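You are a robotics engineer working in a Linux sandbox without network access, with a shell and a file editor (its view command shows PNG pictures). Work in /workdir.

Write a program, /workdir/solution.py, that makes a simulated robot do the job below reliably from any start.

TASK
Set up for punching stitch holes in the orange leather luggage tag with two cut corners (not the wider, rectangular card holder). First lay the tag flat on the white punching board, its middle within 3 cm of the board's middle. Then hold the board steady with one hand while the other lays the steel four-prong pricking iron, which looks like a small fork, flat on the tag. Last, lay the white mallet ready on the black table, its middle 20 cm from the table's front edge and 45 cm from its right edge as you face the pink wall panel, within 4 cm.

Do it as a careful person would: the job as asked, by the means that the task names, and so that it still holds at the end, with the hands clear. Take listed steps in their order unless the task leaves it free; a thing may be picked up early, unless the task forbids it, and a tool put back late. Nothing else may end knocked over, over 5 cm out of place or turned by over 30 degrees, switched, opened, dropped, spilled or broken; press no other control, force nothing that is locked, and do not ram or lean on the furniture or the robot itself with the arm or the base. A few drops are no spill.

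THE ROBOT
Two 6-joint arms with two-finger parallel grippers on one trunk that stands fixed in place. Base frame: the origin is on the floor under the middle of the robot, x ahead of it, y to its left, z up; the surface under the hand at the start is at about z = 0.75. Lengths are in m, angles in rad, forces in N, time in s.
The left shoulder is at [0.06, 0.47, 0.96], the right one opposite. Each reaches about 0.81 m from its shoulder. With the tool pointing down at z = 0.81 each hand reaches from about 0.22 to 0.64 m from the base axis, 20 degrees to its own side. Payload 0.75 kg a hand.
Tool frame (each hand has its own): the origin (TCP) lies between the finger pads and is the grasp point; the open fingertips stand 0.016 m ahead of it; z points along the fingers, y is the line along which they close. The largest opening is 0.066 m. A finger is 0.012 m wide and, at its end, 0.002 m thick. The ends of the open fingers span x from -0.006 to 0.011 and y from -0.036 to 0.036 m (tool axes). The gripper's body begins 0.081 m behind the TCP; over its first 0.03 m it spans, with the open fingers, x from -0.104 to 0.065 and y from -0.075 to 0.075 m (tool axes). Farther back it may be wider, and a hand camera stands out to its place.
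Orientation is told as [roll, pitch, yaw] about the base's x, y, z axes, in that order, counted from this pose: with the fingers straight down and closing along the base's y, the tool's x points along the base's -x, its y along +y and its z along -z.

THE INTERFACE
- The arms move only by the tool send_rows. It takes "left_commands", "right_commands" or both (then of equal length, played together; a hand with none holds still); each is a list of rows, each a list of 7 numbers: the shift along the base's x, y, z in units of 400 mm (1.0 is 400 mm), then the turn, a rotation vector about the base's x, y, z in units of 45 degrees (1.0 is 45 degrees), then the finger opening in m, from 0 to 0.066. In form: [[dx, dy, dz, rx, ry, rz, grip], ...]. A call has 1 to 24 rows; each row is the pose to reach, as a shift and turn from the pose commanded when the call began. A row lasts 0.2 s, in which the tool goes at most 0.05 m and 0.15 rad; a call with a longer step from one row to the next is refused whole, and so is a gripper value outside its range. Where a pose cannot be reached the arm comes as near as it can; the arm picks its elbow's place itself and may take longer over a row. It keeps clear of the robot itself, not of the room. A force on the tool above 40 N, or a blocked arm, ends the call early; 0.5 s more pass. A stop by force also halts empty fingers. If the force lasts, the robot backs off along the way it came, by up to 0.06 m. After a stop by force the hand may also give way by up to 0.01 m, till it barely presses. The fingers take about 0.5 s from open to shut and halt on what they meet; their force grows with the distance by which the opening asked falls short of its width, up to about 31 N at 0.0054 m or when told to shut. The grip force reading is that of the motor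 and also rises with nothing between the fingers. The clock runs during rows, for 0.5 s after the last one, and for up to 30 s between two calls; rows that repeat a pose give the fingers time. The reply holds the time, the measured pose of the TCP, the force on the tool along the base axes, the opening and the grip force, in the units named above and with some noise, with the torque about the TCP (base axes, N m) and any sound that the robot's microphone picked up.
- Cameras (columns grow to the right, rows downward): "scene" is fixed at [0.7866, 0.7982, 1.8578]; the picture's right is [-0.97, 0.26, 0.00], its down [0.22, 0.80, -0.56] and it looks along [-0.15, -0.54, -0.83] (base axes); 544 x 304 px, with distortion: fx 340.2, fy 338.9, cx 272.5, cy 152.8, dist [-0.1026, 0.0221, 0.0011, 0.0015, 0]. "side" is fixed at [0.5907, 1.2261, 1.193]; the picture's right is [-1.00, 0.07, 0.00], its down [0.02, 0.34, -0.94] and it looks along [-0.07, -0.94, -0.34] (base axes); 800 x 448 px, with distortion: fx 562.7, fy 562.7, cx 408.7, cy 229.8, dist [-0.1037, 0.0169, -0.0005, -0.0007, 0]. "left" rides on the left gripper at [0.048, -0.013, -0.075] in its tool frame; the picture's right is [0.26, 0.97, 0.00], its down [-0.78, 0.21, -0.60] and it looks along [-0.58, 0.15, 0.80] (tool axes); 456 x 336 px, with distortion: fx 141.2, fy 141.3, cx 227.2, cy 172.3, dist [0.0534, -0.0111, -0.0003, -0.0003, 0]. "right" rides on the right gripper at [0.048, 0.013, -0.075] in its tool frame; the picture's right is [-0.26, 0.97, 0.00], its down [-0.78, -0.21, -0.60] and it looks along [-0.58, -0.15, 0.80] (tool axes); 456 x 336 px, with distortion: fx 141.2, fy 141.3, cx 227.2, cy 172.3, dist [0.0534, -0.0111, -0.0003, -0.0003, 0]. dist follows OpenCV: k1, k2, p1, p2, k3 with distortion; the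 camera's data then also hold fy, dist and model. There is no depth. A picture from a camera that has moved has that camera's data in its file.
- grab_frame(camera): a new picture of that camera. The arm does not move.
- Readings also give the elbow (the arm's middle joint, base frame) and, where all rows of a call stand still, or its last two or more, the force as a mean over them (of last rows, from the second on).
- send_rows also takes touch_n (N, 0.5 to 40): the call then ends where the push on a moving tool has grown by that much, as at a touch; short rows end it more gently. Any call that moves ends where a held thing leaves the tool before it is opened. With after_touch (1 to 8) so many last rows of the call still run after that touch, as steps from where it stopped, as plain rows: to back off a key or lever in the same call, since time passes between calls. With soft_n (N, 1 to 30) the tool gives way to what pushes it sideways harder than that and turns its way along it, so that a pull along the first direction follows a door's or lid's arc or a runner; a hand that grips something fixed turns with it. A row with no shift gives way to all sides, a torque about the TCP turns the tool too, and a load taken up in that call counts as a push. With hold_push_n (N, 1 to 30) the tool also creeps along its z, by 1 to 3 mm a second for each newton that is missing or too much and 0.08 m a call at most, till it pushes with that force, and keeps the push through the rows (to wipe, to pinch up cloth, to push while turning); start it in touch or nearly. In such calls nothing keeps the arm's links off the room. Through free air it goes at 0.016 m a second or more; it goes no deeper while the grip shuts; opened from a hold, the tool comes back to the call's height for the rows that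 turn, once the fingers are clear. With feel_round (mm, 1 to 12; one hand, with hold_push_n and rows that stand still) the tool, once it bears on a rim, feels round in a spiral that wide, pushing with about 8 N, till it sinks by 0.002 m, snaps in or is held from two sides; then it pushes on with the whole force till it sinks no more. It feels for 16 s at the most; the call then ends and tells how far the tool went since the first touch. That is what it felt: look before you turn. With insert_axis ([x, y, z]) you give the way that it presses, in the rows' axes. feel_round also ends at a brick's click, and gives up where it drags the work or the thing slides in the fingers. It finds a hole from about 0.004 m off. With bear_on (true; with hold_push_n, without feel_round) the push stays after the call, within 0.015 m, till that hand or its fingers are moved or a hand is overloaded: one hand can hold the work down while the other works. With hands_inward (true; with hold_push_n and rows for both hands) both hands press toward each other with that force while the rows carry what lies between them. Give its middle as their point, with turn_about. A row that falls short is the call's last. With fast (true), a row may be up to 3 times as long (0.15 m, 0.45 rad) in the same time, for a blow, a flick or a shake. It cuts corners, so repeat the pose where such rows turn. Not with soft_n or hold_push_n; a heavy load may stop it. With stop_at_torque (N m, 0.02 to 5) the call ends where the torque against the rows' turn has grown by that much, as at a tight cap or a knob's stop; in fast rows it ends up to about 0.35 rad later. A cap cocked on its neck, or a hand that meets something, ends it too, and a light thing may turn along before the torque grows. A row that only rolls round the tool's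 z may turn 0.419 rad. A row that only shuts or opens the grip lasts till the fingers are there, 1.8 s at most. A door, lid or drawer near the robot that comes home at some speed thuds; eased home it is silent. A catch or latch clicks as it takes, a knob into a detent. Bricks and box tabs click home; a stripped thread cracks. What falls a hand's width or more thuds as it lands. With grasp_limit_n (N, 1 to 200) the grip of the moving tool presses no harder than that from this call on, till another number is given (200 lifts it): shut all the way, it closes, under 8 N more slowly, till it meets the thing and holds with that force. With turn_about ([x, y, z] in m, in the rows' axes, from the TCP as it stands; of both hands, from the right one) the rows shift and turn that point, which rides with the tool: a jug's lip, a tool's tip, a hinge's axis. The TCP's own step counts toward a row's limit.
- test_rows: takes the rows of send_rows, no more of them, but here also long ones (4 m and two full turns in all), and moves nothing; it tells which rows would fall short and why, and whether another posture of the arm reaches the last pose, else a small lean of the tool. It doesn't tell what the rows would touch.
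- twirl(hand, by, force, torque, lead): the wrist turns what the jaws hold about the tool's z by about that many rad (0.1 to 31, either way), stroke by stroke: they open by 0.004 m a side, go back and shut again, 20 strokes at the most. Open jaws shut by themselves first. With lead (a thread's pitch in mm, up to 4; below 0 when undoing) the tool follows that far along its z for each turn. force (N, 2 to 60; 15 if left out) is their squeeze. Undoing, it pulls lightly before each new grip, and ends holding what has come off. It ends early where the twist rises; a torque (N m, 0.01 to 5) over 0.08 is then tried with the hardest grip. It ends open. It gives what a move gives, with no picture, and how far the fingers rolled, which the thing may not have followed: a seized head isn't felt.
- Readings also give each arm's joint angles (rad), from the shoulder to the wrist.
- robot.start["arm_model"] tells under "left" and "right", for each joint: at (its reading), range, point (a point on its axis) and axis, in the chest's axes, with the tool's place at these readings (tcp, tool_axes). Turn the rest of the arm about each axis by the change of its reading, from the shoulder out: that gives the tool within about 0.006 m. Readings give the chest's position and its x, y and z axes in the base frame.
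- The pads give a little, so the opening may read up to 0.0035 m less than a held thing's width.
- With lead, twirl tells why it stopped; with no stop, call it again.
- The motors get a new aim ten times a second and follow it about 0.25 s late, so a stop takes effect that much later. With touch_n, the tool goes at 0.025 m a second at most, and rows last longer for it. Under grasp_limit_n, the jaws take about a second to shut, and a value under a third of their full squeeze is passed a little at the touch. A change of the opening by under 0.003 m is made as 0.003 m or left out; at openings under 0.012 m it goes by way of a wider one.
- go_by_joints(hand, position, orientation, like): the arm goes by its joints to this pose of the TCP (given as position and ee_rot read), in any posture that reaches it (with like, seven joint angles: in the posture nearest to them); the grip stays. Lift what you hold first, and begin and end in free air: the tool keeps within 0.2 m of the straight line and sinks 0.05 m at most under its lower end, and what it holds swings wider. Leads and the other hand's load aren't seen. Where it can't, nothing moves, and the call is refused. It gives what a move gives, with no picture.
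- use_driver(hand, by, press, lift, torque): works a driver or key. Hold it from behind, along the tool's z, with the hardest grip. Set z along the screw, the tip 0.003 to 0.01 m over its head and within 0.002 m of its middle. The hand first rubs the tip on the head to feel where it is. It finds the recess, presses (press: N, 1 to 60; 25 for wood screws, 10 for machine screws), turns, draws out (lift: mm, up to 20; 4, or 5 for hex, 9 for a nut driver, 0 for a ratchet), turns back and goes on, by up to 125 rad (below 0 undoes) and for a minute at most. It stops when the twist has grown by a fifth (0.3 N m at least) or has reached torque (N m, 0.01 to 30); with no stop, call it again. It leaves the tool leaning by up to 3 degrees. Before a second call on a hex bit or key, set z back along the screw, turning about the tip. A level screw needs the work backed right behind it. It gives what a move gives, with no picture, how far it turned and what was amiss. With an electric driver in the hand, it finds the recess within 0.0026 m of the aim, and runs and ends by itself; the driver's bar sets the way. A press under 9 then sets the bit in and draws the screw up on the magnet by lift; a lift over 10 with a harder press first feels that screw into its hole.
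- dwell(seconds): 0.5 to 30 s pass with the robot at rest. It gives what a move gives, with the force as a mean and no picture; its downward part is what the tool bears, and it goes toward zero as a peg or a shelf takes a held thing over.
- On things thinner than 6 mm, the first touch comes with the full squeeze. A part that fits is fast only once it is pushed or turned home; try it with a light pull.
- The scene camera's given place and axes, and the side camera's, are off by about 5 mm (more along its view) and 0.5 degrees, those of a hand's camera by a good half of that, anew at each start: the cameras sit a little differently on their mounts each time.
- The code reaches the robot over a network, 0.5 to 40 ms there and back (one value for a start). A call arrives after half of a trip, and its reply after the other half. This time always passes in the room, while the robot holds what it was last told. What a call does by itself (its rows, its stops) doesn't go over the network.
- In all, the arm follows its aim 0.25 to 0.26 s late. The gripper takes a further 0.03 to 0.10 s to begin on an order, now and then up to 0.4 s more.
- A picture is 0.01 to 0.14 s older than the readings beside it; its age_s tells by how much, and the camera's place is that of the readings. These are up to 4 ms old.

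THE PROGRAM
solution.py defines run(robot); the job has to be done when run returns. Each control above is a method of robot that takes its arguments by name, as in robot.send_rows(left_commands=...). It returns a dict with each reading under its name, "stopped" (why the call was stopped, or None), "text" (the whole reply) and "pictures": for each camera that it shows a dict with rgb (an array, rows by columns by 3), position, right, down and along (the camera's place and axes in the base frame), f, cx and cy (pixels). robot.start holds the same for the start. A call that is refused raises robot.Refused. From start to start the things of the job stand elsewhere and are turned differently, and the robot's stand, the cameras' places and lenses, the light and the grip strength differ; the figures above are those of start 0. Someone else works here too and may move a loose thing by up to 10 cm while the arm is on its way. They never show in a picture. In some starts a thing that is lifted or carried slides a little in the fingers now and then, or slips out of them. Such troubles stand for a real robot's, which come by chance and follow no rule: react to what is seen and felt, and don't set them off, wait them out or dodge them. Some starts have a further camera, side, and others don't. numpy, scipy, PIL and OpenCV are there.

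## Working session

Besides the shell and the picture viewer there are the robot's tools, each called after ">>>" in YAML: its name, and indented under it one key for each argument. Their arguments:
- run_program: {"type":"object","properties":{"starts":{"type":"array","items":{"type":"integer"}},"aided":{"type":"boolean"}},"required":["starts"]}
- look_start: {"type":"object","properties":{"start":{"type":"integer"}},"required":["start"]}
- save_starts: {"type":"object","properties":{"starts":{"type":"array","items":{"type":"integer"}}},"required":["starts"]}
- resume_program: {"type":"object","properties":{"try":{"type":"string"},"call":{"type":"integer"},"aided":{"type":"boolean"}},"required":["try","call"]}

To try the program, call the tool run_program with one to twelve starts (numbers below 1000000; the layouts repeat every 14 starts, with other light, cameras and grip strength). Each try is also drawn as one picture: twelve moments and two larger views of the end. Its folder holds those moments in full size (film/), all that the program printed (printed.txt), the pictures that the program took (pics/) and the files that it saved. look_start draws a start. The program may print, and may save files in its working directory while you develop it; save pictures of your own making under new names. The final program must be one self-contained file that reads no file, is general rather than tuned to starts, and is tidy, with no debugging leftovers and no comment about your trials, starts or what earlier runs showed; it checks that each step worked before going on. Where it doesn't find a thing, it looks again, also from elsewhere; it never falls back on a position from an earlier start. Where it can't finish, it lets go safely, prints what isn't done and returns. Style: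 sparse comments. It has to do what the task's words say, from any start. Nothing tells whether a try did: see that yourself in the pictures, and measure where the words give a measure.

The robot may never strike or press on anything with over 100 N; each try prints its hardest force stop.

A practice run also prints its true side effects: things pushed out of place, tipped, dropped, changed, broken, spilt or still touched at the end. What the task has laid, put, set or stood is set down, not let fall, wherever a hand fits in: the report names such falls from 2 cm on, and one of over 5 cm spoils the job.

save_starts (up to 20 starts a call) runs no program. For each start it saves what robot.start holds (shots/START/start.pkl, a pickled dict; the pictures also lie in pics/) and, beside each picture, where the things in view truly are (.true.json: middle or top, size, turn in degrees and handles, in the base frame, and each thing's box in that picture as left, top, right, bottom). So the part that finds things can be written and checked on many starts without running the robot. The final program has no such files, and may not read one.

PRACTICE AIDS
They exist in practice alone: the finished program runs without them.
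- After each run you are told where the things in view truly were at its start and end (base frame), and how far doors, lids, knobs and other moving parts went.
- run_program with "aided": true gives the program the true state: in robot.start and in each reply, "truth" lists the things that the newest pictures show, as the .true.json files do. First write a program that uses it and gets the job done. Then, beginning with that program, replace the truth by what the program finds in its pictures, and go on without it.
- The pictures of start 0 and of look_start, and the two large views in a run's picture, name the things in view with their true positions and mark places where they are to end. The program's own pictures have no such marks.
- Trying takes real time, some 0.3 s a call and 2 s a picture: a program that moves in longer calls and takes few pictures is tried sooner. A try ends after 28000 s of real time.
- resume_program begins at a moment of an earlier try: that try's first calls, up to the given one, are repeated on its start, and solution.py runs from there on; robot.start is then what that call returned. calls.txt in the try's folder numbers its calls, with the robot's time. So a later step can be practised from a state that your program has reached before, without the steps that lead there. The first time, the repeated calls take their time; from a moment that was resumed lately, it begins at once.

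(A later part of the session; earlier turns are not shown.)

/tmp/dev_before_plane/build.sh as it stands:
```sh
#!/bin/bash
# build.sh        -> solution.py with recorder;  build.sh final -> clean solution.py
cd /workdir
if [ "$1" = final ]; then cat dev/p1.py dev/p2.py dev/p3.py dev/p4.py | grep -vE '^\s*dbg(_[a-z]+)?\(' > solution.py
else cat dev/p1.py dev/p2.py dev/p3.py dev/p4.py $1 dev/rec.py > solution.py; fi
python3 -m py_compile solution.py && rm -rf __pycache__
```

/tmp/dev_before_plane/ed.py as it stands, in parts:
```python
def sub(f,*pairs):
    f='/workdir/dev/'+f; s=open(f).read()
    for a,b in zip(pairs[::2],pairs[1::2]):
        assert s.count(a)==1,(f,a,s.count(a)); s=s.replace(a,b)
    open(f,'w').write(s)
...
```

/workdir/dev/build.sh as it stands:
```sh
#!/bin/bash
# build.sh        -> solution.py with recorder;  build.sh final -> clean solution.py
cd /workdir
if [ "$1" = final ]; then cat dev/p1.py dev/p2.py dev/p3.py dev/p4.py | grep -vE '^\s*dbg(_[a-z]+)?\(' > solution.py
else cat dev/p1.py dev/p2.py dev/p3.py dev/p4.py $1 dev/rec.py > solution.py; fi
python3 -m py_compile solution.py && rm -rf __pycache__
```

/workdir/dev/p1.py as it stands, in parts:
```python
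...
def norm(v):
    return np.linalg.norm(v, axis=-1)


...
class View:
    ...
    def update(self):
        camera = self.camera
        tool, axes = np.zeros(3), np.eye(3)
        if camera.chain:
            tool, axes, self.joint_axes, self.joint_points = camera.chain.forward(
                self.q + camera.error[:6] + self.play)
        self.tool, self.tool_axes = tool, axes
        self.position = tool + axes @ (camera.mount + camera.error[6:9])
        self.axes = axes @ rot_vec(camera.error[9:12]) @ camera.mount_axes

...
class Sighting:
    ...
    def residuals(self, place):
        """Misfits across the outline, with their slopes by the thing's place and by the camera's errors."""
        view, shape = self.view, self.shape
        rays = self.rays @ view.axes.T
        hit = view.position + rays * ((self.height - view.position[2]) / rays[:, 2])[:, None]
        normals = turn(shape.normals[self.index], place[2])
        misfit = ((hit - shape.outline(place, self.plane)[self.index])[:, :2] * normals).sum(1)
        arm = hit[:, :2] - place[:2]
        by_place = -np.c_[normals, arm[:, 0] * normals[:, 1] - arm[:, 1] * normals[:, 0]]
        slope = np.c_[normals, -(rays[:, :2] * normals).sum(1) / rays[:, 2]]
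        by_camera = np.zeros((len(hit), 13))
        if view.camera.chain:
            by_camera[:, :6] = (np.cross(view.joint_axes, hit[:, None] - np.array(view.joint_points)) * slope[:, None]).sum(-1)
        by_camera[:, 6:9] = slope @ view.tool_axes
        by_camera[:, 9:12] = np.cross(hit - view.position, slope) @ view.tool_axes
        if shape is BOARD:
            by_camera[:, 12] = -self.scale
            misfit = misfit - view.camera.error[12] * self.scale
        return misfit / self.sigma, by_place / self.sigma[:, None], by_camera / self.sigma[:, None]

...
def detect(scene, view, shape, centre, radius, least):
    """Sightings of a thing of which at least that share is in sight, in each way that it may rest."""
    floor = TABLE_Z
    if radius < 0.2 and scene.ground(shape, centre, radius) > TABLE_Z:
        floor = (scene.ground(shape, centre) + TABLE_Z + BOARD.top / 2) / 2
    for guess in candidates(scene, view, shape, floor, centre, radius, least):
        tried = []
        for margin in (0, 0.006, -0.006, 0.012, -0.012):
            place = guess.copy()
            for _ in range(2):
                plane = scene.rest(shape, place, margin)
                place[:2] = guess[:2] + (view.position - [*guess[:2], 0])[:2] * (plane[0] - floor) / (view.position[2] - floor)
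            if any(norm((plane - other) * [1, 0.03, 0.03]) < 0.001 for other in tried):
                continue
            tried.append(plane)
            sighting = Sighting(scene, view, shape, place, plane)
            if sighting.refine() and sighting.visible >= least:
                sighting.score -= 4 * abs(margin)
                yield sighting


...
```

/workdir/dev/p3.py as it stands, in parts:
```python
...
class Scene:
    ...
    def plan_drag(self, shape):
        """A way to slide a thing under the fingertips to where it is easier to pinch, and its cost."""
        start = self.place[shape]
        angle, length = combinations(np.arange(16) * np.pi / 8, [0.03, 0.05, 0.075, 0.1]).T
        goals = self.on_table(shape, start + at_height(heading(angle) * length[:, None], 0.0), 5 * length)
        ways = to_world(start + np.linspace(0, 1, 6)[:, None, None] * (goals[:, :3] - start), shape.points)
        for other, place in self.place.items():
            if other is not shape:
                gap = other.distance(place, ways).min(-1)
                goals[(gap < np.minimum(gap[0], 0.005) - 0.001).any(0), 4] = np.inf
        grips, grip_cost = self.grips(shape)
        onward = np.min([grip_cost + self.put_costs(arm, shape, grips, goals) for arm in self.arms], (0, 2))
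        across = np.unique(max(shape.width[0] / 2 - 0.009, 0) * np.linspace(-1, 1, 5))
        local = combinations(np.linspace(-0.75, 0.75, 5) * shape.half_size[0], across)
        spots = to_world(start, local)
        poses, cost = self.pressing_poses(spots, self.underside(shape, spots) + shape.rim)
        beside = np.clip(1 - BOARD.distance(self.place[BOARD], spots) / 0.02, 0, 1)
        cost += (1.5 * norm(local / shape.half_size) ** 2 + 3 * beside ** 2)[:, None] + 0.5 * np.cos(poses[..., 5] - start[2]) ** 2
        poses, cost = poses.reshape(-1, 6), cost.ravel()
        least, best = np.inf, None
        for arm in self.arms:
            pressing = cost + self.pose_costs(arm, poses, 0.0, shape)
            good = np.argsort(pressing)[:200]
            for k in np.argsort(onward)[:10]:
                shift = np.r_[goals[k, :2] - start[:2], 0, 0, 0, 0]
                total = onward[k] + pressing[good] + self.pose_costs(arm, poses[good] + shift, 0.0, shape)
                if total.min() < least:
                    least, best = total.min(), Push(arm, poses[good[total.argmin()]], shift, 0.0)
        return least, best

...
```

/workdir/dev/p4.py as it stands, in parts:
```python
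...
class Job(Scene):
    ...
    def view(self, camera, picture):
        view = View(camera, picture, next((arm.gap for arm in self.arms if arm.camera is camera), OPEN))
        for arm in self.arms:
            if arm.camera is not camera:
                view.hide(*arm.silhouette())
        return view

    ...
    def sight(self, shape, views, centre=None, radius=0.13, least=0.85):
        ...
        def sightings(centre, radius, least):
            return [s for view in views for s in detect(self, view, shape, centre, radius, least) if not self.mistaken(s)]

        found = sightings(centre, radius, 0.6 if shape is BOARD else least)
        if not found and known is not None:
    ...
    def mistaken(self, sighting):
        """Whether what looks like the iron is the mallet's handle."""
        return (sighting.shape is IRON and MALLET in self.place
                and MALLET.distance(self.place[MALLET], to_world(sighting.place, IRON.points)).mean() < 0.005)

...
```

```bash
cd /workdir/dev && python3 - <<'E'
from ed import sub
sub('p1.py',
"        self.tool, self.tool_axes = tool, axes\n","        self.tool_axes = axes\n",
"            by_camera[:, :6] = (np.cross(view.joint_axes, hit[:, None] - np.array(view.joint_points)) * slope[:, None]).sum(-1)\n",
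"            swings = np.cross(view.joint_axes, hit[:, None] - np.array(view.joint_points))\n            by_camera[:, :6] = (swings * slope[:, None]).sum(-1)\n",
"                place[:2] = guess[:2] + (view.position - [*guess[:2], 0])[:2] * (plane[0] - floor) / (view.position[2] - floor)\n",
"                nearer = (plane[0] - floor) / (view.position[2] - floor)\n                place[:2] = guess[:2] + nearer * (view.position[:2] - guess[:2])\n")
sub('p3.py',
"        cost += (1.5 * norm(local / shape.half_size) ** 2 + 3 * beside ** 2)[:, None] + 0.5 * np.cos(poses[..., 5] - start[2]) ** 2\n",
"        cost += (1.5 * norm(local / shape.half_size) ** 2 + 3 * beside ** 2)[:, None]\n        cost += 0.5 * np.cos(poses[..., 5] - start[2]) ** 2\n")
sub('p4.py',
"            return [s for view in views for s in detect(self, view, shape, centre, radius, least) if not self.mistaken(s)]\n",
"            return [s for view in views for s in detect(self, view, shape, centre, radius, least)\n                    if not self.mistaken(s)]\n")
E
cd /workdir && dev/build.sh final && awk 'length>120 {print FILENAME": "FNR": "length}' solution.py; grep -n "\.tool\b" solution.py; sed -n 772,785p solution.py; cp solution.py old/final_v1.py; md5sum solution.py
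```

```text
            for x, *half in shape.boxes[1:] if shape is held else shape.boxes:
                gap = box_distance(local - [x, 0, 0], [*half, shape.top]) - radii
                gaps.append(gap[..., body:] - 0.006 if shape in (BOARD, TAG) else gap)
        return np.concatenate(gaps, -1).min(-1)

    def pose_costs(self, arm, poses, opening, held=None):
        """Costs of reaching poses from above."""
        q = arm.chain.joints_at(poses)
        cost = arm.strain(q)
        ok = cost < np.inf
        gap = self.clearance(arm, q[ok], opening, held)
        above = arm.chain.joints_at(hovering(poses[ok], HOVER))
        gap = np.minimum(gap, self.clearance(arm, above, OPEN))
        cost[ok] += np.where(gap > 0, 2 * np.maximum(1 - gap / 0.012, 0) ** 2, np.inf) + 0.2 * arm.strain(above)
34ab49a99f256dbdca58e59607d4cdbf  solution.py
```

>>> run_program:
  starts: [100,101,102,103,104,105,106]

```text
start 100: the program ran to its end; ended at 310 s after 207 calls; force stops 0; side effects: none; picture: runs/018_start100/film.png
truly, at the start (base frame, m): leather luggage tag middle [0.386, -0.234, 0.751], turned 0.0 degrees; punching board top [0.453, -0.025, 0.761], turned 92.0 degrees; punching board middle [0.453, -0.025, 0.756], turned -178.0 degrees; four-prong pricking iron middle [0.367, 0.098, 0.752], turned -19.0 degrees; mallet middle [0.372, 0.253, 0.757], turned 170.0 degrees; black work table top [0.66, -0.042, 0.75], turned -90.0 degrees; pencil middle [0.724, -0.138, 0.754], turned -176.0 degrees; clear ruler middle [0.7, 0.162, 0.752], turned 151.0 degrees; leather card holder middle [0.706, 0.067, 0.751], turned -69.0 degrees; metal bowl middle [0.72, -0.418, 0.771], turned -90.0 degrees
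truly, at the end (base frame, m): leather luggage tag middle [0.451, -0.026, 0.763], turned -27.0 degrees; punching board top [0.459, -0.026, 0.761], turned 93.0 degrees; punching board middle [0.459, -0.026, 0.756], turned -177.0 degrees; four-prong pricking iron middle [0.446, -0.025, 0.767], turned -28.0 degrees; mallet middle [0.424, -0.204, 0.757], turned 75.0 degrees; black work table top [0.66, -0.042, 0.75], turned -90.0 degrees; double-sided tape roll middle [0.641, 0.406, 0.758], turned -90.0 degrees; lining cloth middle [0.702, 0.294, 0.756], its own corners [[0.54, 0.476, 0.75], [0.511, 0.32, 0.75], [0.772, 0.112, 0.751], [0.868, 0.315, 0.756]], 100% lying open; metal bowl middle [0.72, -0.418, 0.771], turned -90.0 degrees
The tag, the pricking iron and the mallet are laid out.

start 101: the program ran to its end; ended at 333 s after 210 calls; force stops 0; side effects: none; picture: runs/018_start101/film.png
truly, at the start (base frame, m): leather luggage tag middle [0.291, -0.188, 0.751], turned 0.0 degrees; punching board top [0.312, 0.074, 0.761], turned -100.0 degrees; punching board middle [0.312, 0.074, 0.756], turned -10.0 degrees; four-prong pricking iron middle [0.306, 0.254, 0.752], turned -45.0 degrees; mallet middle [0.36, 0.458, 0.757], turned 40.0 degrees; black work table top [0.61, 0.058, 0.75], turned -90.0 degrees; clear ruler middle [0.65, 0.262, 0.752], turned 151.0 degrees; leather card holder middle [0.656, 0.167, 0.751], turned -69.0 degrees; lining cloth middle [0.652, 0.394, 0.756], its own corners [[0.49, 0.576, 0.75], [0.461, 0.42, 0.75], [0.722, 0.212, 0.751], [0.818, 0.415, 0.756]], 100% lying open; pencil middle [0.674, -0.038, 0.754], turned -176.0 degrees; double-sided tape roll middle [0.591, 0.506, 0.758], turned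 -90.0 degrees
truly, at the end (base frame, m): leather luggage tag middle [0.312, 0.075, 0.763], turned 36.0 degrees; punching board top [0.315, 0.079, 0.761], turned -99.0 degrees; punching board middle [0.315, 0.079, 0.756], turned -9.0 degrees; four-prong pricking iron middle [0.311, 0.076, 0.767], turned -144.0 degrees; mallet middle [0.371, -0.103, 0.757], turned 150.0 degrees; black work table top [0.61, 0.058, 0.75], turned -90.0 degrees; double-sided tape roll middle [0.591, 0.506, 0.758], turned -90.0 degrees; lining cloth middle [0.652, 0.394, 0.756], its own corners [[0.49, 0.576, 0.75], [0.461, 0.42, 0.75], [0.722, 0.212, 0.751], [0.818, 0.415, 0.756]], 100% lying open; clear ruler middle [0.65, 0.262, 0.752], turned 151.0 degrees; metal bowl middle [0.67, -0.318, 0.771], turned -90.0 degrees
The tag, the pricking iron and the mallet are laid out.

start 102: the program ran to its end; ended at 254 s after 148 calls; force stops 0; side effects: none; picture: runs/018_start102/film.png
truly, at the start (base frame, m): leather luggage tag middle [0.403, -0.131, 0.751], turned 0.0 degrees; punching board top [0.37, 0.01, 0.761], turned -90.0 degrees; punching board middle [0.37, 0.01, 0.756], turned 0.0 degrees; four-prong pricking iron middle [0.223, 0.184, 0.752], turned 5.0 degrees; mallet middle [0.295, 0.304, 0.757], turned -173.0 degrees; black work table top [0.61, 0.008, 0.75], turned -90.0 degrees; clear ruler middle [0.65, 0.212, 0.752], turned 151.0 degrees; leather card holder middle [0.656, 0.117, 0.751], turned -69.0 degrees; pencil middle [0.674, -0.088, 0.754], turned -176.0 degrees
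truly, at the end (base frame, m): leather luggage tag middle [0.367, 0.013, 0.763], turned 1.0 degrees; punching board top [0.372, 0.012, 0.761], turned -89.0 degrees; punching board middle [0.372, 0.012, 0.756], turned 1.0 degrees; four-prong pricking iron middle [0.368, 0.01, 0.767], turned -178.0 degrees; mallet middle [0.371, -0.154, 0.757], turned 135.0 degrees; black work table top [0.61, 0.008, 0.75], turned -90.0 degrees; double-sided tape roll middle [0.591, 0.456, 0.758], turned -90.0 degrees; lining cloth middle [0.652, 0.344, 0.756], its own corners [[0.49, 0.526, 0.75], [0.461, 0.37, 0.75], [0.722, 0.162, 0.751], [0.818, 0.365, 0.756]], 100% lying open; metal bowl middle [0.67, -0.368, 0.771], turned -90.0 degrees; clear ruler middle [0.65, 0.212, 0.752], turned 151.0 degrees
The tag, the pricking iron and the mallet are laid out.

start 103: the program ran to its end; ended at 234 s after 151 calls; force stops 0; side effects: none; picture: runs/018_start103/film.png
truly, at the start (base frame, m): leather luggage tag middle [0.273, -0.334, 0.751], turned 0.0 degrees; punching board top [0.348, -0.042, 0.761], turned -90.0 degrees; punching board middle [0.348, -0.042, 0.756], turned 0.0 degrees; four-prong pricking iron middle [0.308, 0.107, 0.752], turned 27.0 degrees; mallet middle [0.555, 0.101, 0.757], turned -23.0 degrees; black work table top [0.66, -0.042, 0.75], turned -90.0 degrees; metal bowl middle [0.72, -0.418, 0.771], turned -90.0 degrees; leather card holder middle [0.706, 0.067, 0.751], turned -69.0 degrees; clear ruler middle [0.7, 0.162, 0.752], turned 151.0 degrees
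truly, at the end (base frame, m): leather luggage tag middle [0.347, -0.038, 0.763], turned -29.0 degrees; punching board top [0.35, -0.039, 0.761], turned -89.0 degrees; punching board middle [0.35, -0.039, 0.756], turned 1.0 degrees; four-prong pricking iron middle [0.344, -0.04, 0.767], turned -31.0 degrees; mallet middle [0.412, -0.201, 0.757], turned -15.0 degrees; black work table top [0.66, -0.042, 0.75], turned -90.0 degrees; double-sided tape roll middle [0.641, 0.406, 0.758], turned -90.0 degrees; lining cloth middle [0.702, 0.294, 0.756], its own corners [[0.54, 0.476, 0.75], [0.511, 0.32, 0.75], [0.772, 0.112, 0.751], [0.868, 0.315, 0.756]], 100% lying open; metal bowl middle [0.72, -0.418, 0.771], turned -90.0 degrees
The tag, the pricking iron and the mallet are laid out.

start 104: the program ran to its end; ended at 255 s after 154 calls; force stops 0; side effects: none; picture: runs/018_start104/film.png
truly, at the start (base frame, m): leather luggage tag middle [0.371, -0.175, 0.751], turned 0.0 degrees; punching board top [0.426, 0.008, 0.761], turned 86.0 degrees; punching board middle [0.426, 0.008, 0.756], turned 176.0 degrees; four-prong pricking iron middle [0.38, 0.17, 0.752], turned 97.0 degrees; mallet middle [0.349, 0.317, 0.757], turned 142.0 degrees; black work table top [0.61, 0.008, 0.75], turned -90.0 degrees; pencil middle [0.674, -0.088, 0.754], turned -176.0 degrees; metal bowl middle [0.67, -0.368, 0.771], turned -90.0 degrees; thread reel middle [0.735, -0.143, 0.765], turned -115.0 degrees; clear ruler middle [0.65, 0.212, 0.752], turned 151.0 degrees; leather card holder middle [0.656, 0.117, 0.751], turned -69.0 degrees
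truly, at the end (base frame, m): leather luggage tag middle [0.427, 0.007, 0.763], turned -78.0 degrees; punching board top [0.428, 0.01, 0.761], turned 87.0 degrees; punching board middle [0.428, 0.01, 0.756], turned 177.0 degrees; four-prong pricking iron middle [0.423, 0.002, 0.767], turned 100.0 degrees; mallet middle [0.37, -0.153, 0.757], turned 45.0 degrees; black work table top [0.61, 0.008, 0.75], turned -90.0 degrees; double-sided tape roll middle [0.591, 0.456, 0.758], turned -90.0 degrees; lining cloth middle [0.652, 0.344, 0.756], its own corners [[0.49, 0.526, 0.75], [0.461, 0.37, 0.75], [0.722, 0.162, 0.751], [0.818, 0.365, 0.756]], 100% lying open; metal bowl middle [0.67, -0.368, 0.771], turned -90.0 degrees; clear ruler middle [0.65, 0.212, 0.752], turned 151.0 degrees
The tag, the pricking iron and the mallet are laid out.

start 105: the program ran to its end; ended at 285 s after 176 calls; force stops 0; side effects: none; picture: runs/018_start105/film.png
truly, at the start (base frame, m): leather luggage tag middle [0.491, -0.264, 0.751], turned 0.0 degrees; punching board top [0.496, 0.026, 0.761], turned 95.0 degrees; punching board middle [0.496, 0.026, 0.756], turned -175.0 degrees; four-prong pricking iron middle [0.297, 0.057, 0.752], turned -76.0 degrees; mallet middle [0.391, 0.258, 0.757], turned 19.0 degrees; black work table top [0.71, 0.008, 0.75], turned -90.0 degrees
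truly, at the end (base frame, m): leather luggage tag middle [0.498, 0.028, 0.763], turned 140.0 degrees; punching board top [0.499, 0.029, 0.761], turned 95.0 degrees; punching board middle [0.499, 0.029, 0.756], turned -175.0 degrees; four-prong pricking iron middle [0.492, 0.028, 0.767], turned -40.0 degrees; mallet middle [0.471, -0.154, 0.757], turned 76.0 degrees; black work table top [0.71, 0.008, 0.75], turned -90.0 degrees; double-sided tape roll middle [0.691, 0.456, 0.758], turned -90.0 degrees
The tag, the pricking iron and the mallet are laid out.

start 106: the program ran to its end; ended at 356 s after 243 calls; force stops 0; side effects: none; picture: runs/018_start106/film.png
truly, at the start (base frame, m): leather luggage tag middle [0.273, -0.149, 0.751], turned 0.0 degrees; punching board top [0.389, 0.015, 0.761], turned 80.0 degrees; punching board middle [0.389, 0.015, 0.756], turned 170.0 degrees; four-prong pricking iron middle [0.468, 0.187, 0.752], turned 67.0 degrees; mallet middle [0.31, 0.241, 0.757], turned -140.0 degrees; black work table top [0.66, 0.008, 0.75], turned -90.0 degrees; pencil middle [0.724, -0.088, 0.754], turned -176.0 degrees; metal bowl middle [0.72, -0.368, 0.771], turned -90.0 degrees
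truly, at the end (base frame, m): leather luggage tag middle [0.383, 0.014, 0.763], turned -26.0 degrees; punching board top [0.395, 0.015, 0.761], turned 81.0 degrees; punching board middle [0.395, 0.015, 0.756], turned 171.0 degrees; four-prong pricking iron middle [0.383, 0.014, 0.767], turned -25.0 degrees; mallet middle [0.421, -0.162, 0.757], turned -150.0 degrees; black work table top [0.66, 0.008, 0.75], turned -90.0 degrees; double-sided tape roll middle [0.641, 0.456, 0.758], turned -90.0 degrees; lining cloth middle [0.702, 0.344, 0.756], its own corners [[0.54, 0.526, 0.75], [0.511, 0.37, 0.75], [0.772, 0.162, 0.751], [0.868, 0.365, 0.756]], 100% lying open; metal bowl middle [0.72, -0.368, 0.771], turned -90.0 degrees
The tag, the pricking iron and the mallet are laid out.
```

>>> run_program:
  starts: [107,108,109,110,111,112,113]

```text
start 107: the program ran to its end; ended at 212 s after 130 calls; force stops 0; side effects: none; picture: runs/019_start107/film.png
truly, at the start (base frame, m): leather luggage tag middle [0.308, -0.137, 0.751], turned 0.0 degrees; punching board top [0.358, 0.079, 0.761], turned 82.0 degrees; punching board middle [0.358, 0.079, 0.756], turned 172.0 degrees; four-prong pricking iron middle [0.248, 0.212, 0.752], turned -154.0 degrees; mallet middle [0.494, 0.343, 0.757], turned 24.0 degrees; black work table top [0.61, 0.058, 0.75], turned -90.0 degrees; clear ruler middle [0.65, 0.262, 0.752], turned 151.0 degrees; lining cloth middle [0.652, 0.394, 0.756], its own corners [[0.49, 0.576, 0.75], [0.461, 0.42, 0.75], [0.722, 0.212, 0.751], [0.818, 0.415, 0.756]], 100% lying open; leather card holder middle [0.656, 0.167, 0.751], turned -69.0 degrees; double-sided tape roll middle [0.591, 0.506, 0.758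], turned -90.0 degrees; pencil middle [0.674, -0.038, 0.754], turned -176.0 degrees
truly, at the end (base frame, m): leather luggage tag middle [0.358, 0.08, 0.763], turned 36.0 degrees; punching board top [0.36, 0.082, 0.761], turned 81.0 degrees; punching board middle [0.36, 0.082, 0.756], turned 171.0 degrees; four-prong pricking iron middle [0.355, 0.075, 0.767], turned -143.0 degrees; mallet middle [0.368, -0.107, 0.757], turned -45.0 degrees; black work table top [0.61, 0.058, 0.75], turned -90.0 degrees; double-sided tape roll middle [0.591, 0.506, 0.758], turned -90.0 degrees; lining cloth middle [0.652, 0.394, 0.756], its own corners [[0.49, 0.576, 0.75], [0.461, 0.42, 0.75], [0.722, 0.212, 0.751], [0.818, 0.415, 0.756]], 100% lying open; metal bowl middle [0.67, -0.318, 0.771], turned -90.0 degrees; clear ruler middle [0.651, 0.259, 0.752], turned 152.0 degrees
The tag, the pricking iron and the mallet are laid out.

start 108: the program ran to its end; ended at 270 s after 163 calls; force stops 0; side effects: none; picture: runs/019_start108/film.png
truly, at the start (base frame, m): leather luggage tag middle [0.316, -0.275, 0.751], turned 0.0 degrees; punching board top [0.334, -0.035, 0.761], turned -94.0 degrees; punching board middle [0.334, -0.035, 0.756], turned -4.0 degrees; four-prong pricking iron middle [0.398, 0.099, 0.752], turned 44.0 degrees; mallet middle [0.277, 0.146, 0.757], turned 122.0 degrees; black work table top [0.61, -0.042, 0.75], turned -90.0 degrees; metal bowl middle [0.67, -0.418, 0.771], turned -90.0 degrees; pencil middle [0.674, -0.138, 0.754], turned -176.0 degrees; thread reel middle [0.735, -0.193, 0.765], turned -115.0 degrees; leather card holder middle [0.656, 0.067, 0.751], turned -69.0 degrees; clear ruler middle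 [0.65, 0.162, 0.752], turned 151.0 degrees; long leather sliver middle [0.809, -0.298, 0.751], its own corners [[0.774, -0.321, 0.751], [0.778, -0.327, 0.751], [0.817, -0.301, 0.752], [0.84, -0.269, 0.752]], 100% lying open
truly, at the end (base frame, m): leather luggage tag middle [0.336, -0.029, 0.763], turned -18.0 degrees; punching board top [0.336, -0.034, 0.761], turned -93.0 degrees; punching board middle [0.336, -0.034, 0.756], turned -3.0 degrees; four-prong pricking iron middle [0.334, -0.036, 0.767], turned -19.0 degrees; mallet middle [0.36, -0.201, 0.757], turned 119.0 degrees; black work table top [0.61, -0.042, 0.75], turned -90.0 degrees; double-sided tape roll middle [0.591, 0.406, 0.758], turned -90.0 degrees; lining cloth middle [0.652, 0.294, 0.756], its own corners [[0.49, 0.476, 0.75], [0.461, 0.32, 0.75], [0.722, 0.112, 0.751], [0.818, 0.315, 0.756]], 100% lying open; metal bowl middle [0.67, -0.418, 0.771], turned -90.0 degrees
The tag, the pricking iron and the mallet are laid out.

start 109: the program ran to its end; ended at 251 s after 159 calls; force stops 0; side effects: none; picture: runs/019_start109/film.png
truly, at the start (base frame, m): leather luggage tag middle [0.263, -0.147, 0.751], turned 0.0 degrees; punching board top [0.37, 0.06, 0.761], turned -90.0 degrees; punching board middle [0.37, 0.06, 0.756], turned 0.0 degrees; four-prong pricking iron middle [0.314, 0.183, 0.752], turned 23.0 degrees; mallet middle [0.368, 0.355, 0.757], turned 120.0 degrees; black work table top [0.61, 0.058, 0.75], turned -90.0 degrees; clear ruler middle [0.65, 0.262, 0.752], turned 151.0 degrees; leather card holder middle [0.656, 0.167, 0.751], turned -69.0 degrees; pencil middle [0.674, -0.038, 0.754], turned -176.0 degrees; lining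 cloth middle [0.652, 0.394, 0.756], its own corners [[0.49, 0.576, 0.75], [0.461, 0.42, 0.75], [0.722, 0.212, 0.751], [0.818, 0.415, 0.756]], 100% lying open; double-sided tape roll middle [0.591, 0.506, 0.758], turned -90.0 degrees
truly, at the end (base frame, m): leather luggage tag middle [0.372, 0.064, 0.763], turned -14.0 degrees; punching board top [0.372, 0.064, 0.761], turned -89.0 degrees; punching board middle [0.372, 0.064, 0.756], turned 1.0 degrees; four-prong pricking iron middle [0.369, 0.059, 0.767], turned -15.0 degrees; mallet middle [0.373, -0.106, 0.757], turned -45.0 degrees; black work table top [0.61, 0.058, 0.75], turned -90.0 degrees; double-sided tape roll middle [0.591, 0.506, 0.758], turned -90.0 degrees; lining cloth middle [0.652, 0.394, 0.756], its own corners [[0.49, 0.576, 0.75], [0.461, 0.42, 0.75], [0.722, 0.212, 0.751], [0.818, 0.415, 0.756]], 100% lying open; metal bowl middle [0.67, -0.318, 0.771], turned -90.0 degrees; clear ruler middle [0.65, 0.262, 0.752], turned 151.0 degrees
The tag, the pricking iron and the mallet are laid out.

start 110: the program ran to its end; ended at 249 s after 164 calls; force stops 0; side effects: none; picture: runs/019_start110/film.png
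truly, at the start (base frame, m): leather luggage tag middle [0.38, -0.192, 0.751], turned 0.0 degrees; punching board top [0.42, 0.01, 0.761], turned -90.0 degrees; punching board middle [0.42, 0.01, 0.756], turned 0.0 degrees; four-prong pricking iron middle [0.393, 0.16, 0.752], turned 111.0 degrees; mallet middle [0.378, 0.428, 0.757], turned 106.0 degrees; black work table top [0.66, 0.008, 0.75], turned -90.0 degrees
truly, at the end (base frame, m): leather luggage tag middle [0.419, 0.008, 0.763], turned -75.0 degrees; punching board top [0.422, 0.012, 0.761], turned -89.0 degrees; punching board middle [0.422, 0.012, 0.756], turned 1.0 degrees; four-prong pricking iron middle [0.416, 0.004, 0.767], turned 105.0 degrees; mallet middle [0.421, -0.15, 0.757], turned 45.0 degrees; black work table top [0.66, 0.008, 0.75], turned -90.0 degrees; double-sided tape roll middle [0.641, 0.456, 0.758], turned -90.0 degrees; lining cloth middle [0.702, 0.344, 0.756], its own corners [[0.54, 0.526, 0.75], [0.511, 0.37, 0.75], [0.772, 0.162, 0.751], [0.867, 0.365, 0.756]], 100% lying open; metal bowl middle [0.72, -0.368, 0.771], turned -90.0 degrees
The tag, the pricking iron and the mallet are laid out.

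start 111: the program ran to its end; ended at 388 s after 258 calls; force stops 0; side effects: none; picture: runs/019_start111/film.png
truly, at the start (base frame, m): leather luggage tag middle [0.339, -0.217, 0.751], turned 0.0 degrees; punching board top [0.276, 0.036, 0.761], turned -172.0 degrees; punching board middle [0.276, 0.036, 0.756], turned -82.0 degrees; four-prong pricking iron middle [0.24, 0.323, 0.752], turned 85.0 degrees; mallet middle [0.37, 0.235, 0.757], turned 97.0 degrees; black work table top [0.56, 0.008, 0.75], turned -90.0 degrees; leather card holder middle [0.606, 0.117, 0.751], turned -69.0 degrees; clear ruler middle [0.6, 0.212, 0.752], turned 151.0 degrees; tape backing scrap middle [0.588, -0.101, 0.75], its own corners [[0.571, -0.099, 0.75], [0.573, -0.108, 0.75], [0.602, -0.103, 0.75], [0.6, -0.096, 0.75]], 100% lying open; pencil middle [0.624, -0.088, 0.754], turned -176.0 degrees; lining cloth middle [0.602, 0.344, 0.756], its own corners [[0.44, 0.526, 0.75], [0.411, 0.37, 0.75], [0.672, 0.162, 0.751], [0.768, 0.365, 0.756]], 100% lying open; thread reel middle [0.685, -0.143, 0.765], turned -115.0 degrees; metal bowl middle [0.62, -0.368, 0.771], turned -90.0 degrees; knotted trimming middle [0.681, -0.106, 0.752], turned -90.0 degrees; double-sided tape roll middle [0.541, 0.456, 0.758], turned -90.0 degrees; smudged leather panel middle [0.761, -0.135, 0.751], its own corners [[0.721, -0.093, 0.751], [0.738, -0.193, 0.751], [0.796, -0.175, 0.751], [0.787, -0.078, 0.751]], 100% lying open
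truly, at the end (base frame, m): leather luggage tag middle [0.277, 0.038, 0.763], turned 98.0 degrees; punching board top [0.278, 0.038, 0.761], turned -172.0 degrees; punching board middle [0.278, 0.038, 0.756], turned -82.0 degrees; four-prong pricking iron middle [0.278, 0.035, 0.767], turned 86.0 degrees; mallet middle [0.309, -0.149, 0.757], turned -61.0 degrees; black work table top [0.56, 0.008, 0.75], turned -90.0 degrees; double-sided tape roll middle [0.541, 0.456, 0.758], turned -90.0 degrees; lining cloth middle [0.602, 0.344, 0.756], its own corners [[0.44, 0.526, 0.75], [0.411, 0.37, 0.75], [0.672, 0.162, 0.751], [0.768, 0.365, 0.756]], 100% lying open; metal bowl middle [0.62, -0.368, 0.771], turned -90.0 degrees; clear ruler middle [0.6, 0.212, 0.752], turned 151.0 degrees
The tag, the pricking iron and the mallet are laid out.

start 112: the program ran to its end; ended at 273 s after 187 calls; force stops 0; side effects: none; picture: runs/019_start112/film.png
truly, at the start (base frame, m): leather luggage tag middle [0.329, -0.167, 0.751], turned 0.0 degrees; punching board top [0.416, 0.014, 0.761], turned 96.0 degrees; punching board middle [0.416, 0.014, 0.756], turned -174.0 degrees; four-prong pricking iron middle [0.373, 0.188, 0.752], turned -24.0 degrees; mallet middle [0.59, 0.178, 0.757], turned 31.0 degrees; black work table top [0.71, 0.008, 0.75], turned -90.0 degrees; clear ruler middle [0.75, 0.212, 0.752], turned 151.0 degrees; pencil middle [0.774, -0.088, 0.754], turned -176.0 degrees; leather card holder middle [0.756, 0.117, 0.751], turned -69.0 degrees; metal bowl middle [0.77, -0.368, 0.771], turned -90.0 degrees
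truly, at the end (base frame, m): leather luggage tag middle [0.418, 0.016, 0.763], turned -83.0 degrees; punching board top [0.419, 0.016, 0.761], turned 97.0 degrees; punching board middle [0.419, 0.016, 0.756], turned -173.0 degrees; four-prong pricking iron middle [0.413, 0.013, 0.767], turned 96.0 degrees; mallet middle [0.471, -0.155, 0.757], turned -75.0 degrees; black work table top [0.71, 0.008, 0.75], turned -90.0 degrees; double-sided tape roll middle [0.691, 0.456, 0.758], turned -90.0 degrees
The tag, the pricking iron and the mallet are laid out.

start 113: the program ran to its end; ended at 257 s after 158 calls; force stops 0; side effects: none; picture: runs/019_start113/film.png
truly, at the start (base frame, m): leather luggage tag middle [0.284, -0.183, 0.751], turned 0.0 degrees; punching board top [0.417, 0.012, 0.761], turned 85.0 degrees; punching board middle [0.417, 0.012, 0.756], turned 175.0 degrees; four-prong pricking iron middle [0.377, 0.138, 0.752], turned 2.0 degrees; mallet middle [0.261, 0.245, 0.757], turned 168.0 degrees; black work table top [0.61, 0.008, 0.75], turned -90.0 degrees; leather card holder middle [0.656, 0.117, 0.751], turned -69.0 degrees; pencil middle [0.674, -0.088, 0.754], turned -176.0 degrees; metal bowl middle [0.67, -0.368, 0.771], turned -90.0 degrees; clear ruler middle [0.65, 0.212, 0.752], turned 151.0 degrees; thread reel middle [0.735, -0.143, 0.765], turned -115.0 degrees
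truly, at the end (base frame, m): leather luggage tag middle [0.418, 0.019, 0.763], turned -79.0 degrees; punching board top [0.418, 0.014, 0.761], turned 86.0 degrees; punching board middle [0.418, 0.014, 0.756], turned 176.0 degrees; four-prong pricking iron middle [0.414, 0.018, 0.767], turned 101.0 degrees; mallet middle [0.37, -0.155, 0.757], turned -150.0 degrees; black work table top [0.61, 0.008, 0.75], turned -90.0 degrees; double-sided tape roll middle [0.591, 0.456, 0.758], turned -90.0 degrees; lining cloth middle [0.652, 0.344, 0.756], its own corners [[0.49, 0.526, 0.75], [0.461, 0.37, 0.75], [0.722, 0.162, 0.751], [0.818, 0.365, 0.756]], 100% lying open; metal bowl middle [0.67, -0.368, 0.771], turned -90.0 degrees; clear ruler middle [0.65, 0.212, 0.752], turned 151.0 degrees
The tag, the pricking iron and the mallet are laid out.
```

View /workdir/runs/018_start106/film.png

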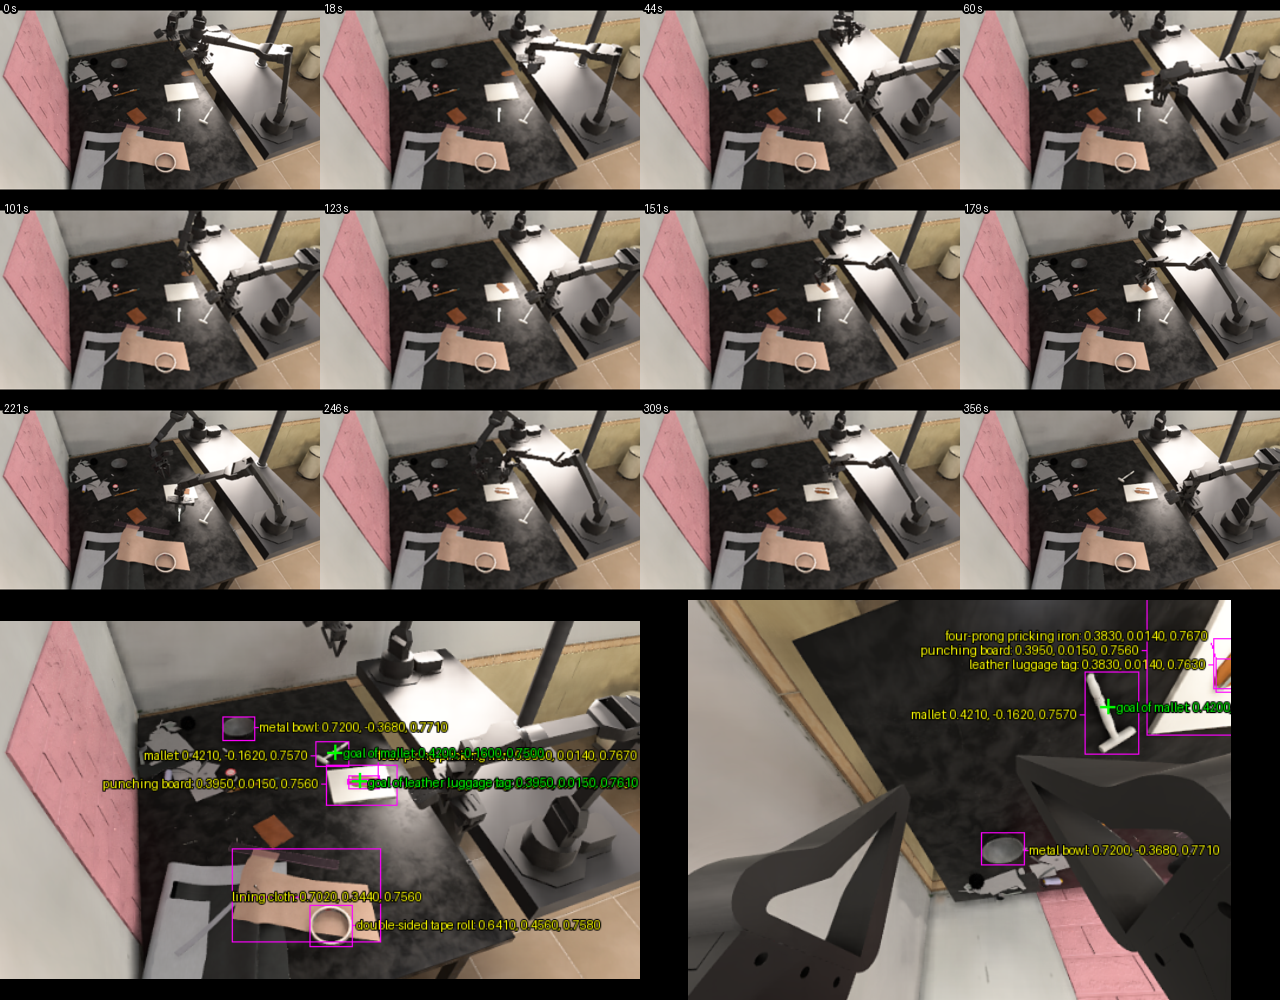

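```bash
cd /workdir && ls runs/018_start106 && sed -n 1,6p runs/018_start106/calls.txt | cut -c1-300 && echo ... && sed -n 60,135p runs/018_start106/calls.txt | cut -c1-200; cat runs/018_start106/printed.txt
```

```text
calls.txt
film
film.png
pics
printed.txt
solution.py
1 3.1 s send_rows
2 5.6 s send_rows
3 5.7 s grab_frame
4 5.7 s grab_frame
5 10.9 s send_rows
6 11.0 s grab_frame
...
60 123.3 s send_rows
61 126.9 s send_rows
62 127.7 s send_rows
63 127.7 s grab_frame
64 129.3 s send_rows
65 129.3 s grab_frame
66 130.3 s send_rows
67 131.0 s send_rows
68 132.5 s send_rows
69 133.3 s send_rows
70 134.0 s send_rows
71 135.7 s send_rows
72 135.8 s grab_frame
73 135.8 s grab_frame
74 137.9 s send_rows
75 139.7 s send_rows
76 141.6 s send_rows
77 143.1 s send_rows
78 143.1 s grab_frame
79 146.8 s send_rows
80 148.3 s send_rows
81 148.3 s grab_frame
82 149.9 s send_rows
83 149.9 s grab_frame
84 150.7 s send_rows
85 151.4 s send_rows
86 152.2 s send_rows
87 153.7 s send_rows
88 154.4 s send_rows
89 155.2 s send_rows
90 156.7 s send_rows
91 156.7 s grab_frame
92 156.8 s grab_frame
93 159.5 s send_rows
94 161.7 s send_rows
95 163.6 s send_rows
96 165.3 s send_rows
97 165.3 s grab_frame
98 168.4 s send_rows
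99 169.3 s send_rows
100 170.3 s send_rows
101 171.0 s send_rows
102 171.0 s grab_frame
103 172.6 s send_rows
104 172.6 s grab_frame
105 173.4 s send_rows
106 174.3 s send_rows
107 175.9 s send_rows
108 176.6 s send_rows
109 177.3 s send_rows
110 178.9 s send_rows
111 178.9 s grab_frame
112 178.9 s grab_frame
113 180.7 s send_rows
114 183.4 s send_rows
115 184.2 s send_rows
116 184.9 s send_rows
117 185.6 s send_rows
118 187.2 s send_rows
119 187.9 s send_rows
120 188.6 s send_rows
121 190.6 s send_rows
122 192.5 s send_rows
123 194.1 s send_rows
124 194.1 s grab_frame
125 198.1 s send_rows
126 198.1 s grab_frame
127 204.0 s send_rows
128 205.5 s send_rows
129 206.4 s send_rows
130 206.4 s grab_frame
131 208.1 s send_rows
132 208.9 s send_rows
133 208.9 s grab_frame
134 210.3 s send_rows
135 211.0 s send_rows
The tag, the pricking iron and the mallet are laid out.
```

```bash
cd /workdir && for d in runs/018_* runs/019_*; do echo "$(basename $d) side:$(ls $d/pics | grep -c side.png) pics:$(ls $d/pics | grep -c png)"; done; ls runs/018_start106/pics | grep png | tr '\n' ' '; echo; cat dev/mont.py; cat dev/rec.py; grep -n "dbg" dev/p2.py dev/p4.py
```

```text
018_start100 side:9 pics:62
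018_start101 side:8 pics:58
018_start102 side:3 pics:45
018_start103 side:3 pics:45
018_start104 side:3 pics:45
018_start105 side:3 pics:49
018_start106 side:10 pics:67
019_start107 side:3 pics:38
019_start108 side:3 pics:48
019_start109 side:8 pics:52
019_start110 side:3 pics:45
019_start111 side:8 pics:74
019_start112 side:7 pics:55
019_start113 side:7 pics:49
000_left.png 000_right.png 000_scene.png 000_side.png 004_scene.png 005_side.png 008_left.png 010_left.png 013_left.png 015_left.png 018_left.png 020_left.png 023_left.png 025_right.png 028_right.png 030_right.png 033_right.png 035_right.png 038_right.png 042_right.png 045_left.png 046_scene.png 047_side.png 054_right.png 056_right.png 066_scene.png 067_side.png 074_right.png 079_left.png 081_left.png 089_scene.png 090_side.png 096_left.png 099_left.png 101_left.png 110_scene.png 111_side.png 117_left.png 122_left.png 124_left.png 132_scene.png 133_side.png 146_left.png 148_left.png 153_left.png 156_left.png 165_right.png 166_scene.png 167_side.png 177_left.png 178_right.png 179_scene.png 180_side.png 194_left.png 196_left.png 201_left.png 203_left.png 216_left.png 219_left.png 221_left.png 241_left.png 245_right.png 247_right.png 269_right.png 272_left.png 273_scene.png 274_side.png 
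import sys,cv2,numpy as np,os
def mont(files,out,n=3,scale=1.0):
    ims=[]
    for f in files:
        im=cv2.imread(f) if isinstance(f,str) else f
        if ims: im=cv2.resize(im,(ims[0].shape[1],ims[0].shape[0]))
        elif scale!=1: im=cv2.resize(im,None,fx=scale,fy=scale,interpolation=cv2.INTER_CUBIC if scale>1 else cv2.INTER_AREA)
        im=im.copy()
        if isinstance(f,str): cv2.putText(im,os.path.basename(f)[:-4],(3,14),0,0.5,(0,255,0),1)
        ims.append(im)
    while len(ims)%n: ims.append(np.zeros_like(ims[0]))
    cv2.imwrite(out,np.vstack([np.hstack(ims[i:i+n]) for i in range(0,len(ims),n)]))
if __name__=='__main__':
    mont(sys.argv[3:],'/tmp/m.png',int(sys.argv[1]),float(sys.argv[2]))


# ======== dev recorder
import pickle as _pk, traceback as _tb
class _Rec:
    def __init__(s, robot):
        s._r=robot; s.start=robot.start; s.Refused=robot.Refused; s.log=[]; s.t=0
    def __getattr__(s,n):
        def f(**k):
            try: r=getattr(s._r,n)(**k)
            except s._r.Refused as e:
                s.log.append((n,k,e)); raise
            s.t=r.get('time',s.t)
            s.log.append((n,k,r))
            if n=='grab_frame' and r.get('truth'): dbg_truth(r['truth'])
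            return r
        return f
_run=run
_LOG=[]
def dbg(*a):
    _LOG.append('%3d %5.1f '%(len(_R.log),_R.t)+' '.join(np.array2string(x,precision=3,suppress_small=True,max_line_width=200) if isinstance(x,np.ndarray) else ('%.4f'%x if isinstance(x,float) else str(x)) for x in a))
_TR={}
def dbg_truth(T):
    for t in (T['things'] if isinstance(T,dict) else T):
        if 'centre' in t and t['name'] in('leather luggage tag','punching board','four-prong pricking iron','mallet'):
            v=np.r_[t['centre'],t['yaw'],t.get('tilt',0)]; o=_TR.get(t['name'])
            if o is None or (abs(v-o)>[.0015,.0015,.0015,1.5,1.5]).any(): dbg('TRUE',t['name'][:10],v); _TR[t['name']]=v
def dbg_force(arm,reply):
    arm.force=np.array(reply[arm.name+'_contact_force'])
    o=getattr(arm,'other',None)
    if o is not None and o.opening==0 and o.gap<.003: dbg('   other',np.array(reply[o.name+'_position'])-o.reading[:3],np.array(reply[o.name+'_contact_force']))
def dbg_spot(shape,s,job):
    dbg('spot',shape.name,*((s.view.camera.name,s.place,'z %.1f sl %.2f score %.2f sup %.2f vis %.2f grain %.1f'%((s.plane[0]-.75)*1e3,norm(s.plane[1:]),s.score,s.support,s.visible,s.grain*1e3)) if s else ('NONE',)))
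def run(robot):
    global _R
    _R=_Rec(robot)
    try: _run(_R)
    except Exception:
        dbg(_tb.format_exc()); raise
    finally:
        _pk.dump((robot.start,_R.log),open('rec.pkl','wb')); open('dbg.txt','w').write('\n'.join(_LOG)+'\n')
dev/p2.py:33:        dbg_force(self, reply)
dev/p2.py:85:                dbg("STOPPED", self.name, self.stopped)
dev/p2.py:125:        dbg("  before touch", self.name, np.r_[(self.pose - target)[:3], wrap(self.pose - target)[3:]] * 1e3)
dev/p2.py:131:            dbg("  press", (self.pose - target)[:3] * 1e3, lost * 1e3, self.force)
dev/p2.py:137:            dbg("  eased", (self.pose - target)[:3] * 1e3, self.force)
dev/p4.py:88:        dbg_spot(shape, sighting, self)
dev/p4.py:94:        dbg("has_moved", shape.name, sighting and sighting.view.camera.name, sighting and (sighting.place - self.place[shape]))
dev/p4.py:97:        dbg("ALARM", shape.name)
dev/p4.py:120:        dbg("seen again", then and now and now.place - then.place)
dev/p4.py:136:            dbg("calibrated", arm.name, len(postures), arm.camera.fits, np.degrees(arm.camera.error[:6]), board)
dev/p4.py:145:        dbg("misfits", misfits, [s.view.camera.name for s in sightings[-4:]], board)
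dev/p4.py:226:        dbg("DRAG", shape.name, arm.name, push.pose, push.shift, push.opening, height)
dev/p4.py:232:            dbg("pressed", (arm.pose - target())[:3] * 1e3, arm.force)
dev/p4.py:236:            dbg("dragged", (arm.pose - target() - push.shift)[:3] * 1e3, arm.force)
dev/p4.py:260:                dbg("again", arm.gap)
dev/p4.py:262:        dbg("pinch", shape.name, height, arm.gap)
dev/p4.py:276:        dbg("hold", cost, pose)
dev/p4.py:285:        dbg("hold", height, arm.pose, arm.force)
dev/p4.py:291:        dbg("bear", arm.pose, arm.force, arm.stopped)
dev/p4.py:298:        dbg("lifted", arm.gap, (arm.pose - path[0]) * 1e3)
dev/p4.py:300:        dbg("carried", arm.gap, (arm.pose - path[-1]) * 1e3)
dev/p4.py:310:        dbg("put", arm.gap, arrived)
dev/p4.py:335:        dbg("PLAN", shape.name, arm.name, move.grip, move.goal, move.final)
dev/p4.py:350:            dbg("holder", arm.other.pose, arm.other.force)
```

```bash
cd /workdir && dev/build.sh
```

```text
(no output)
```

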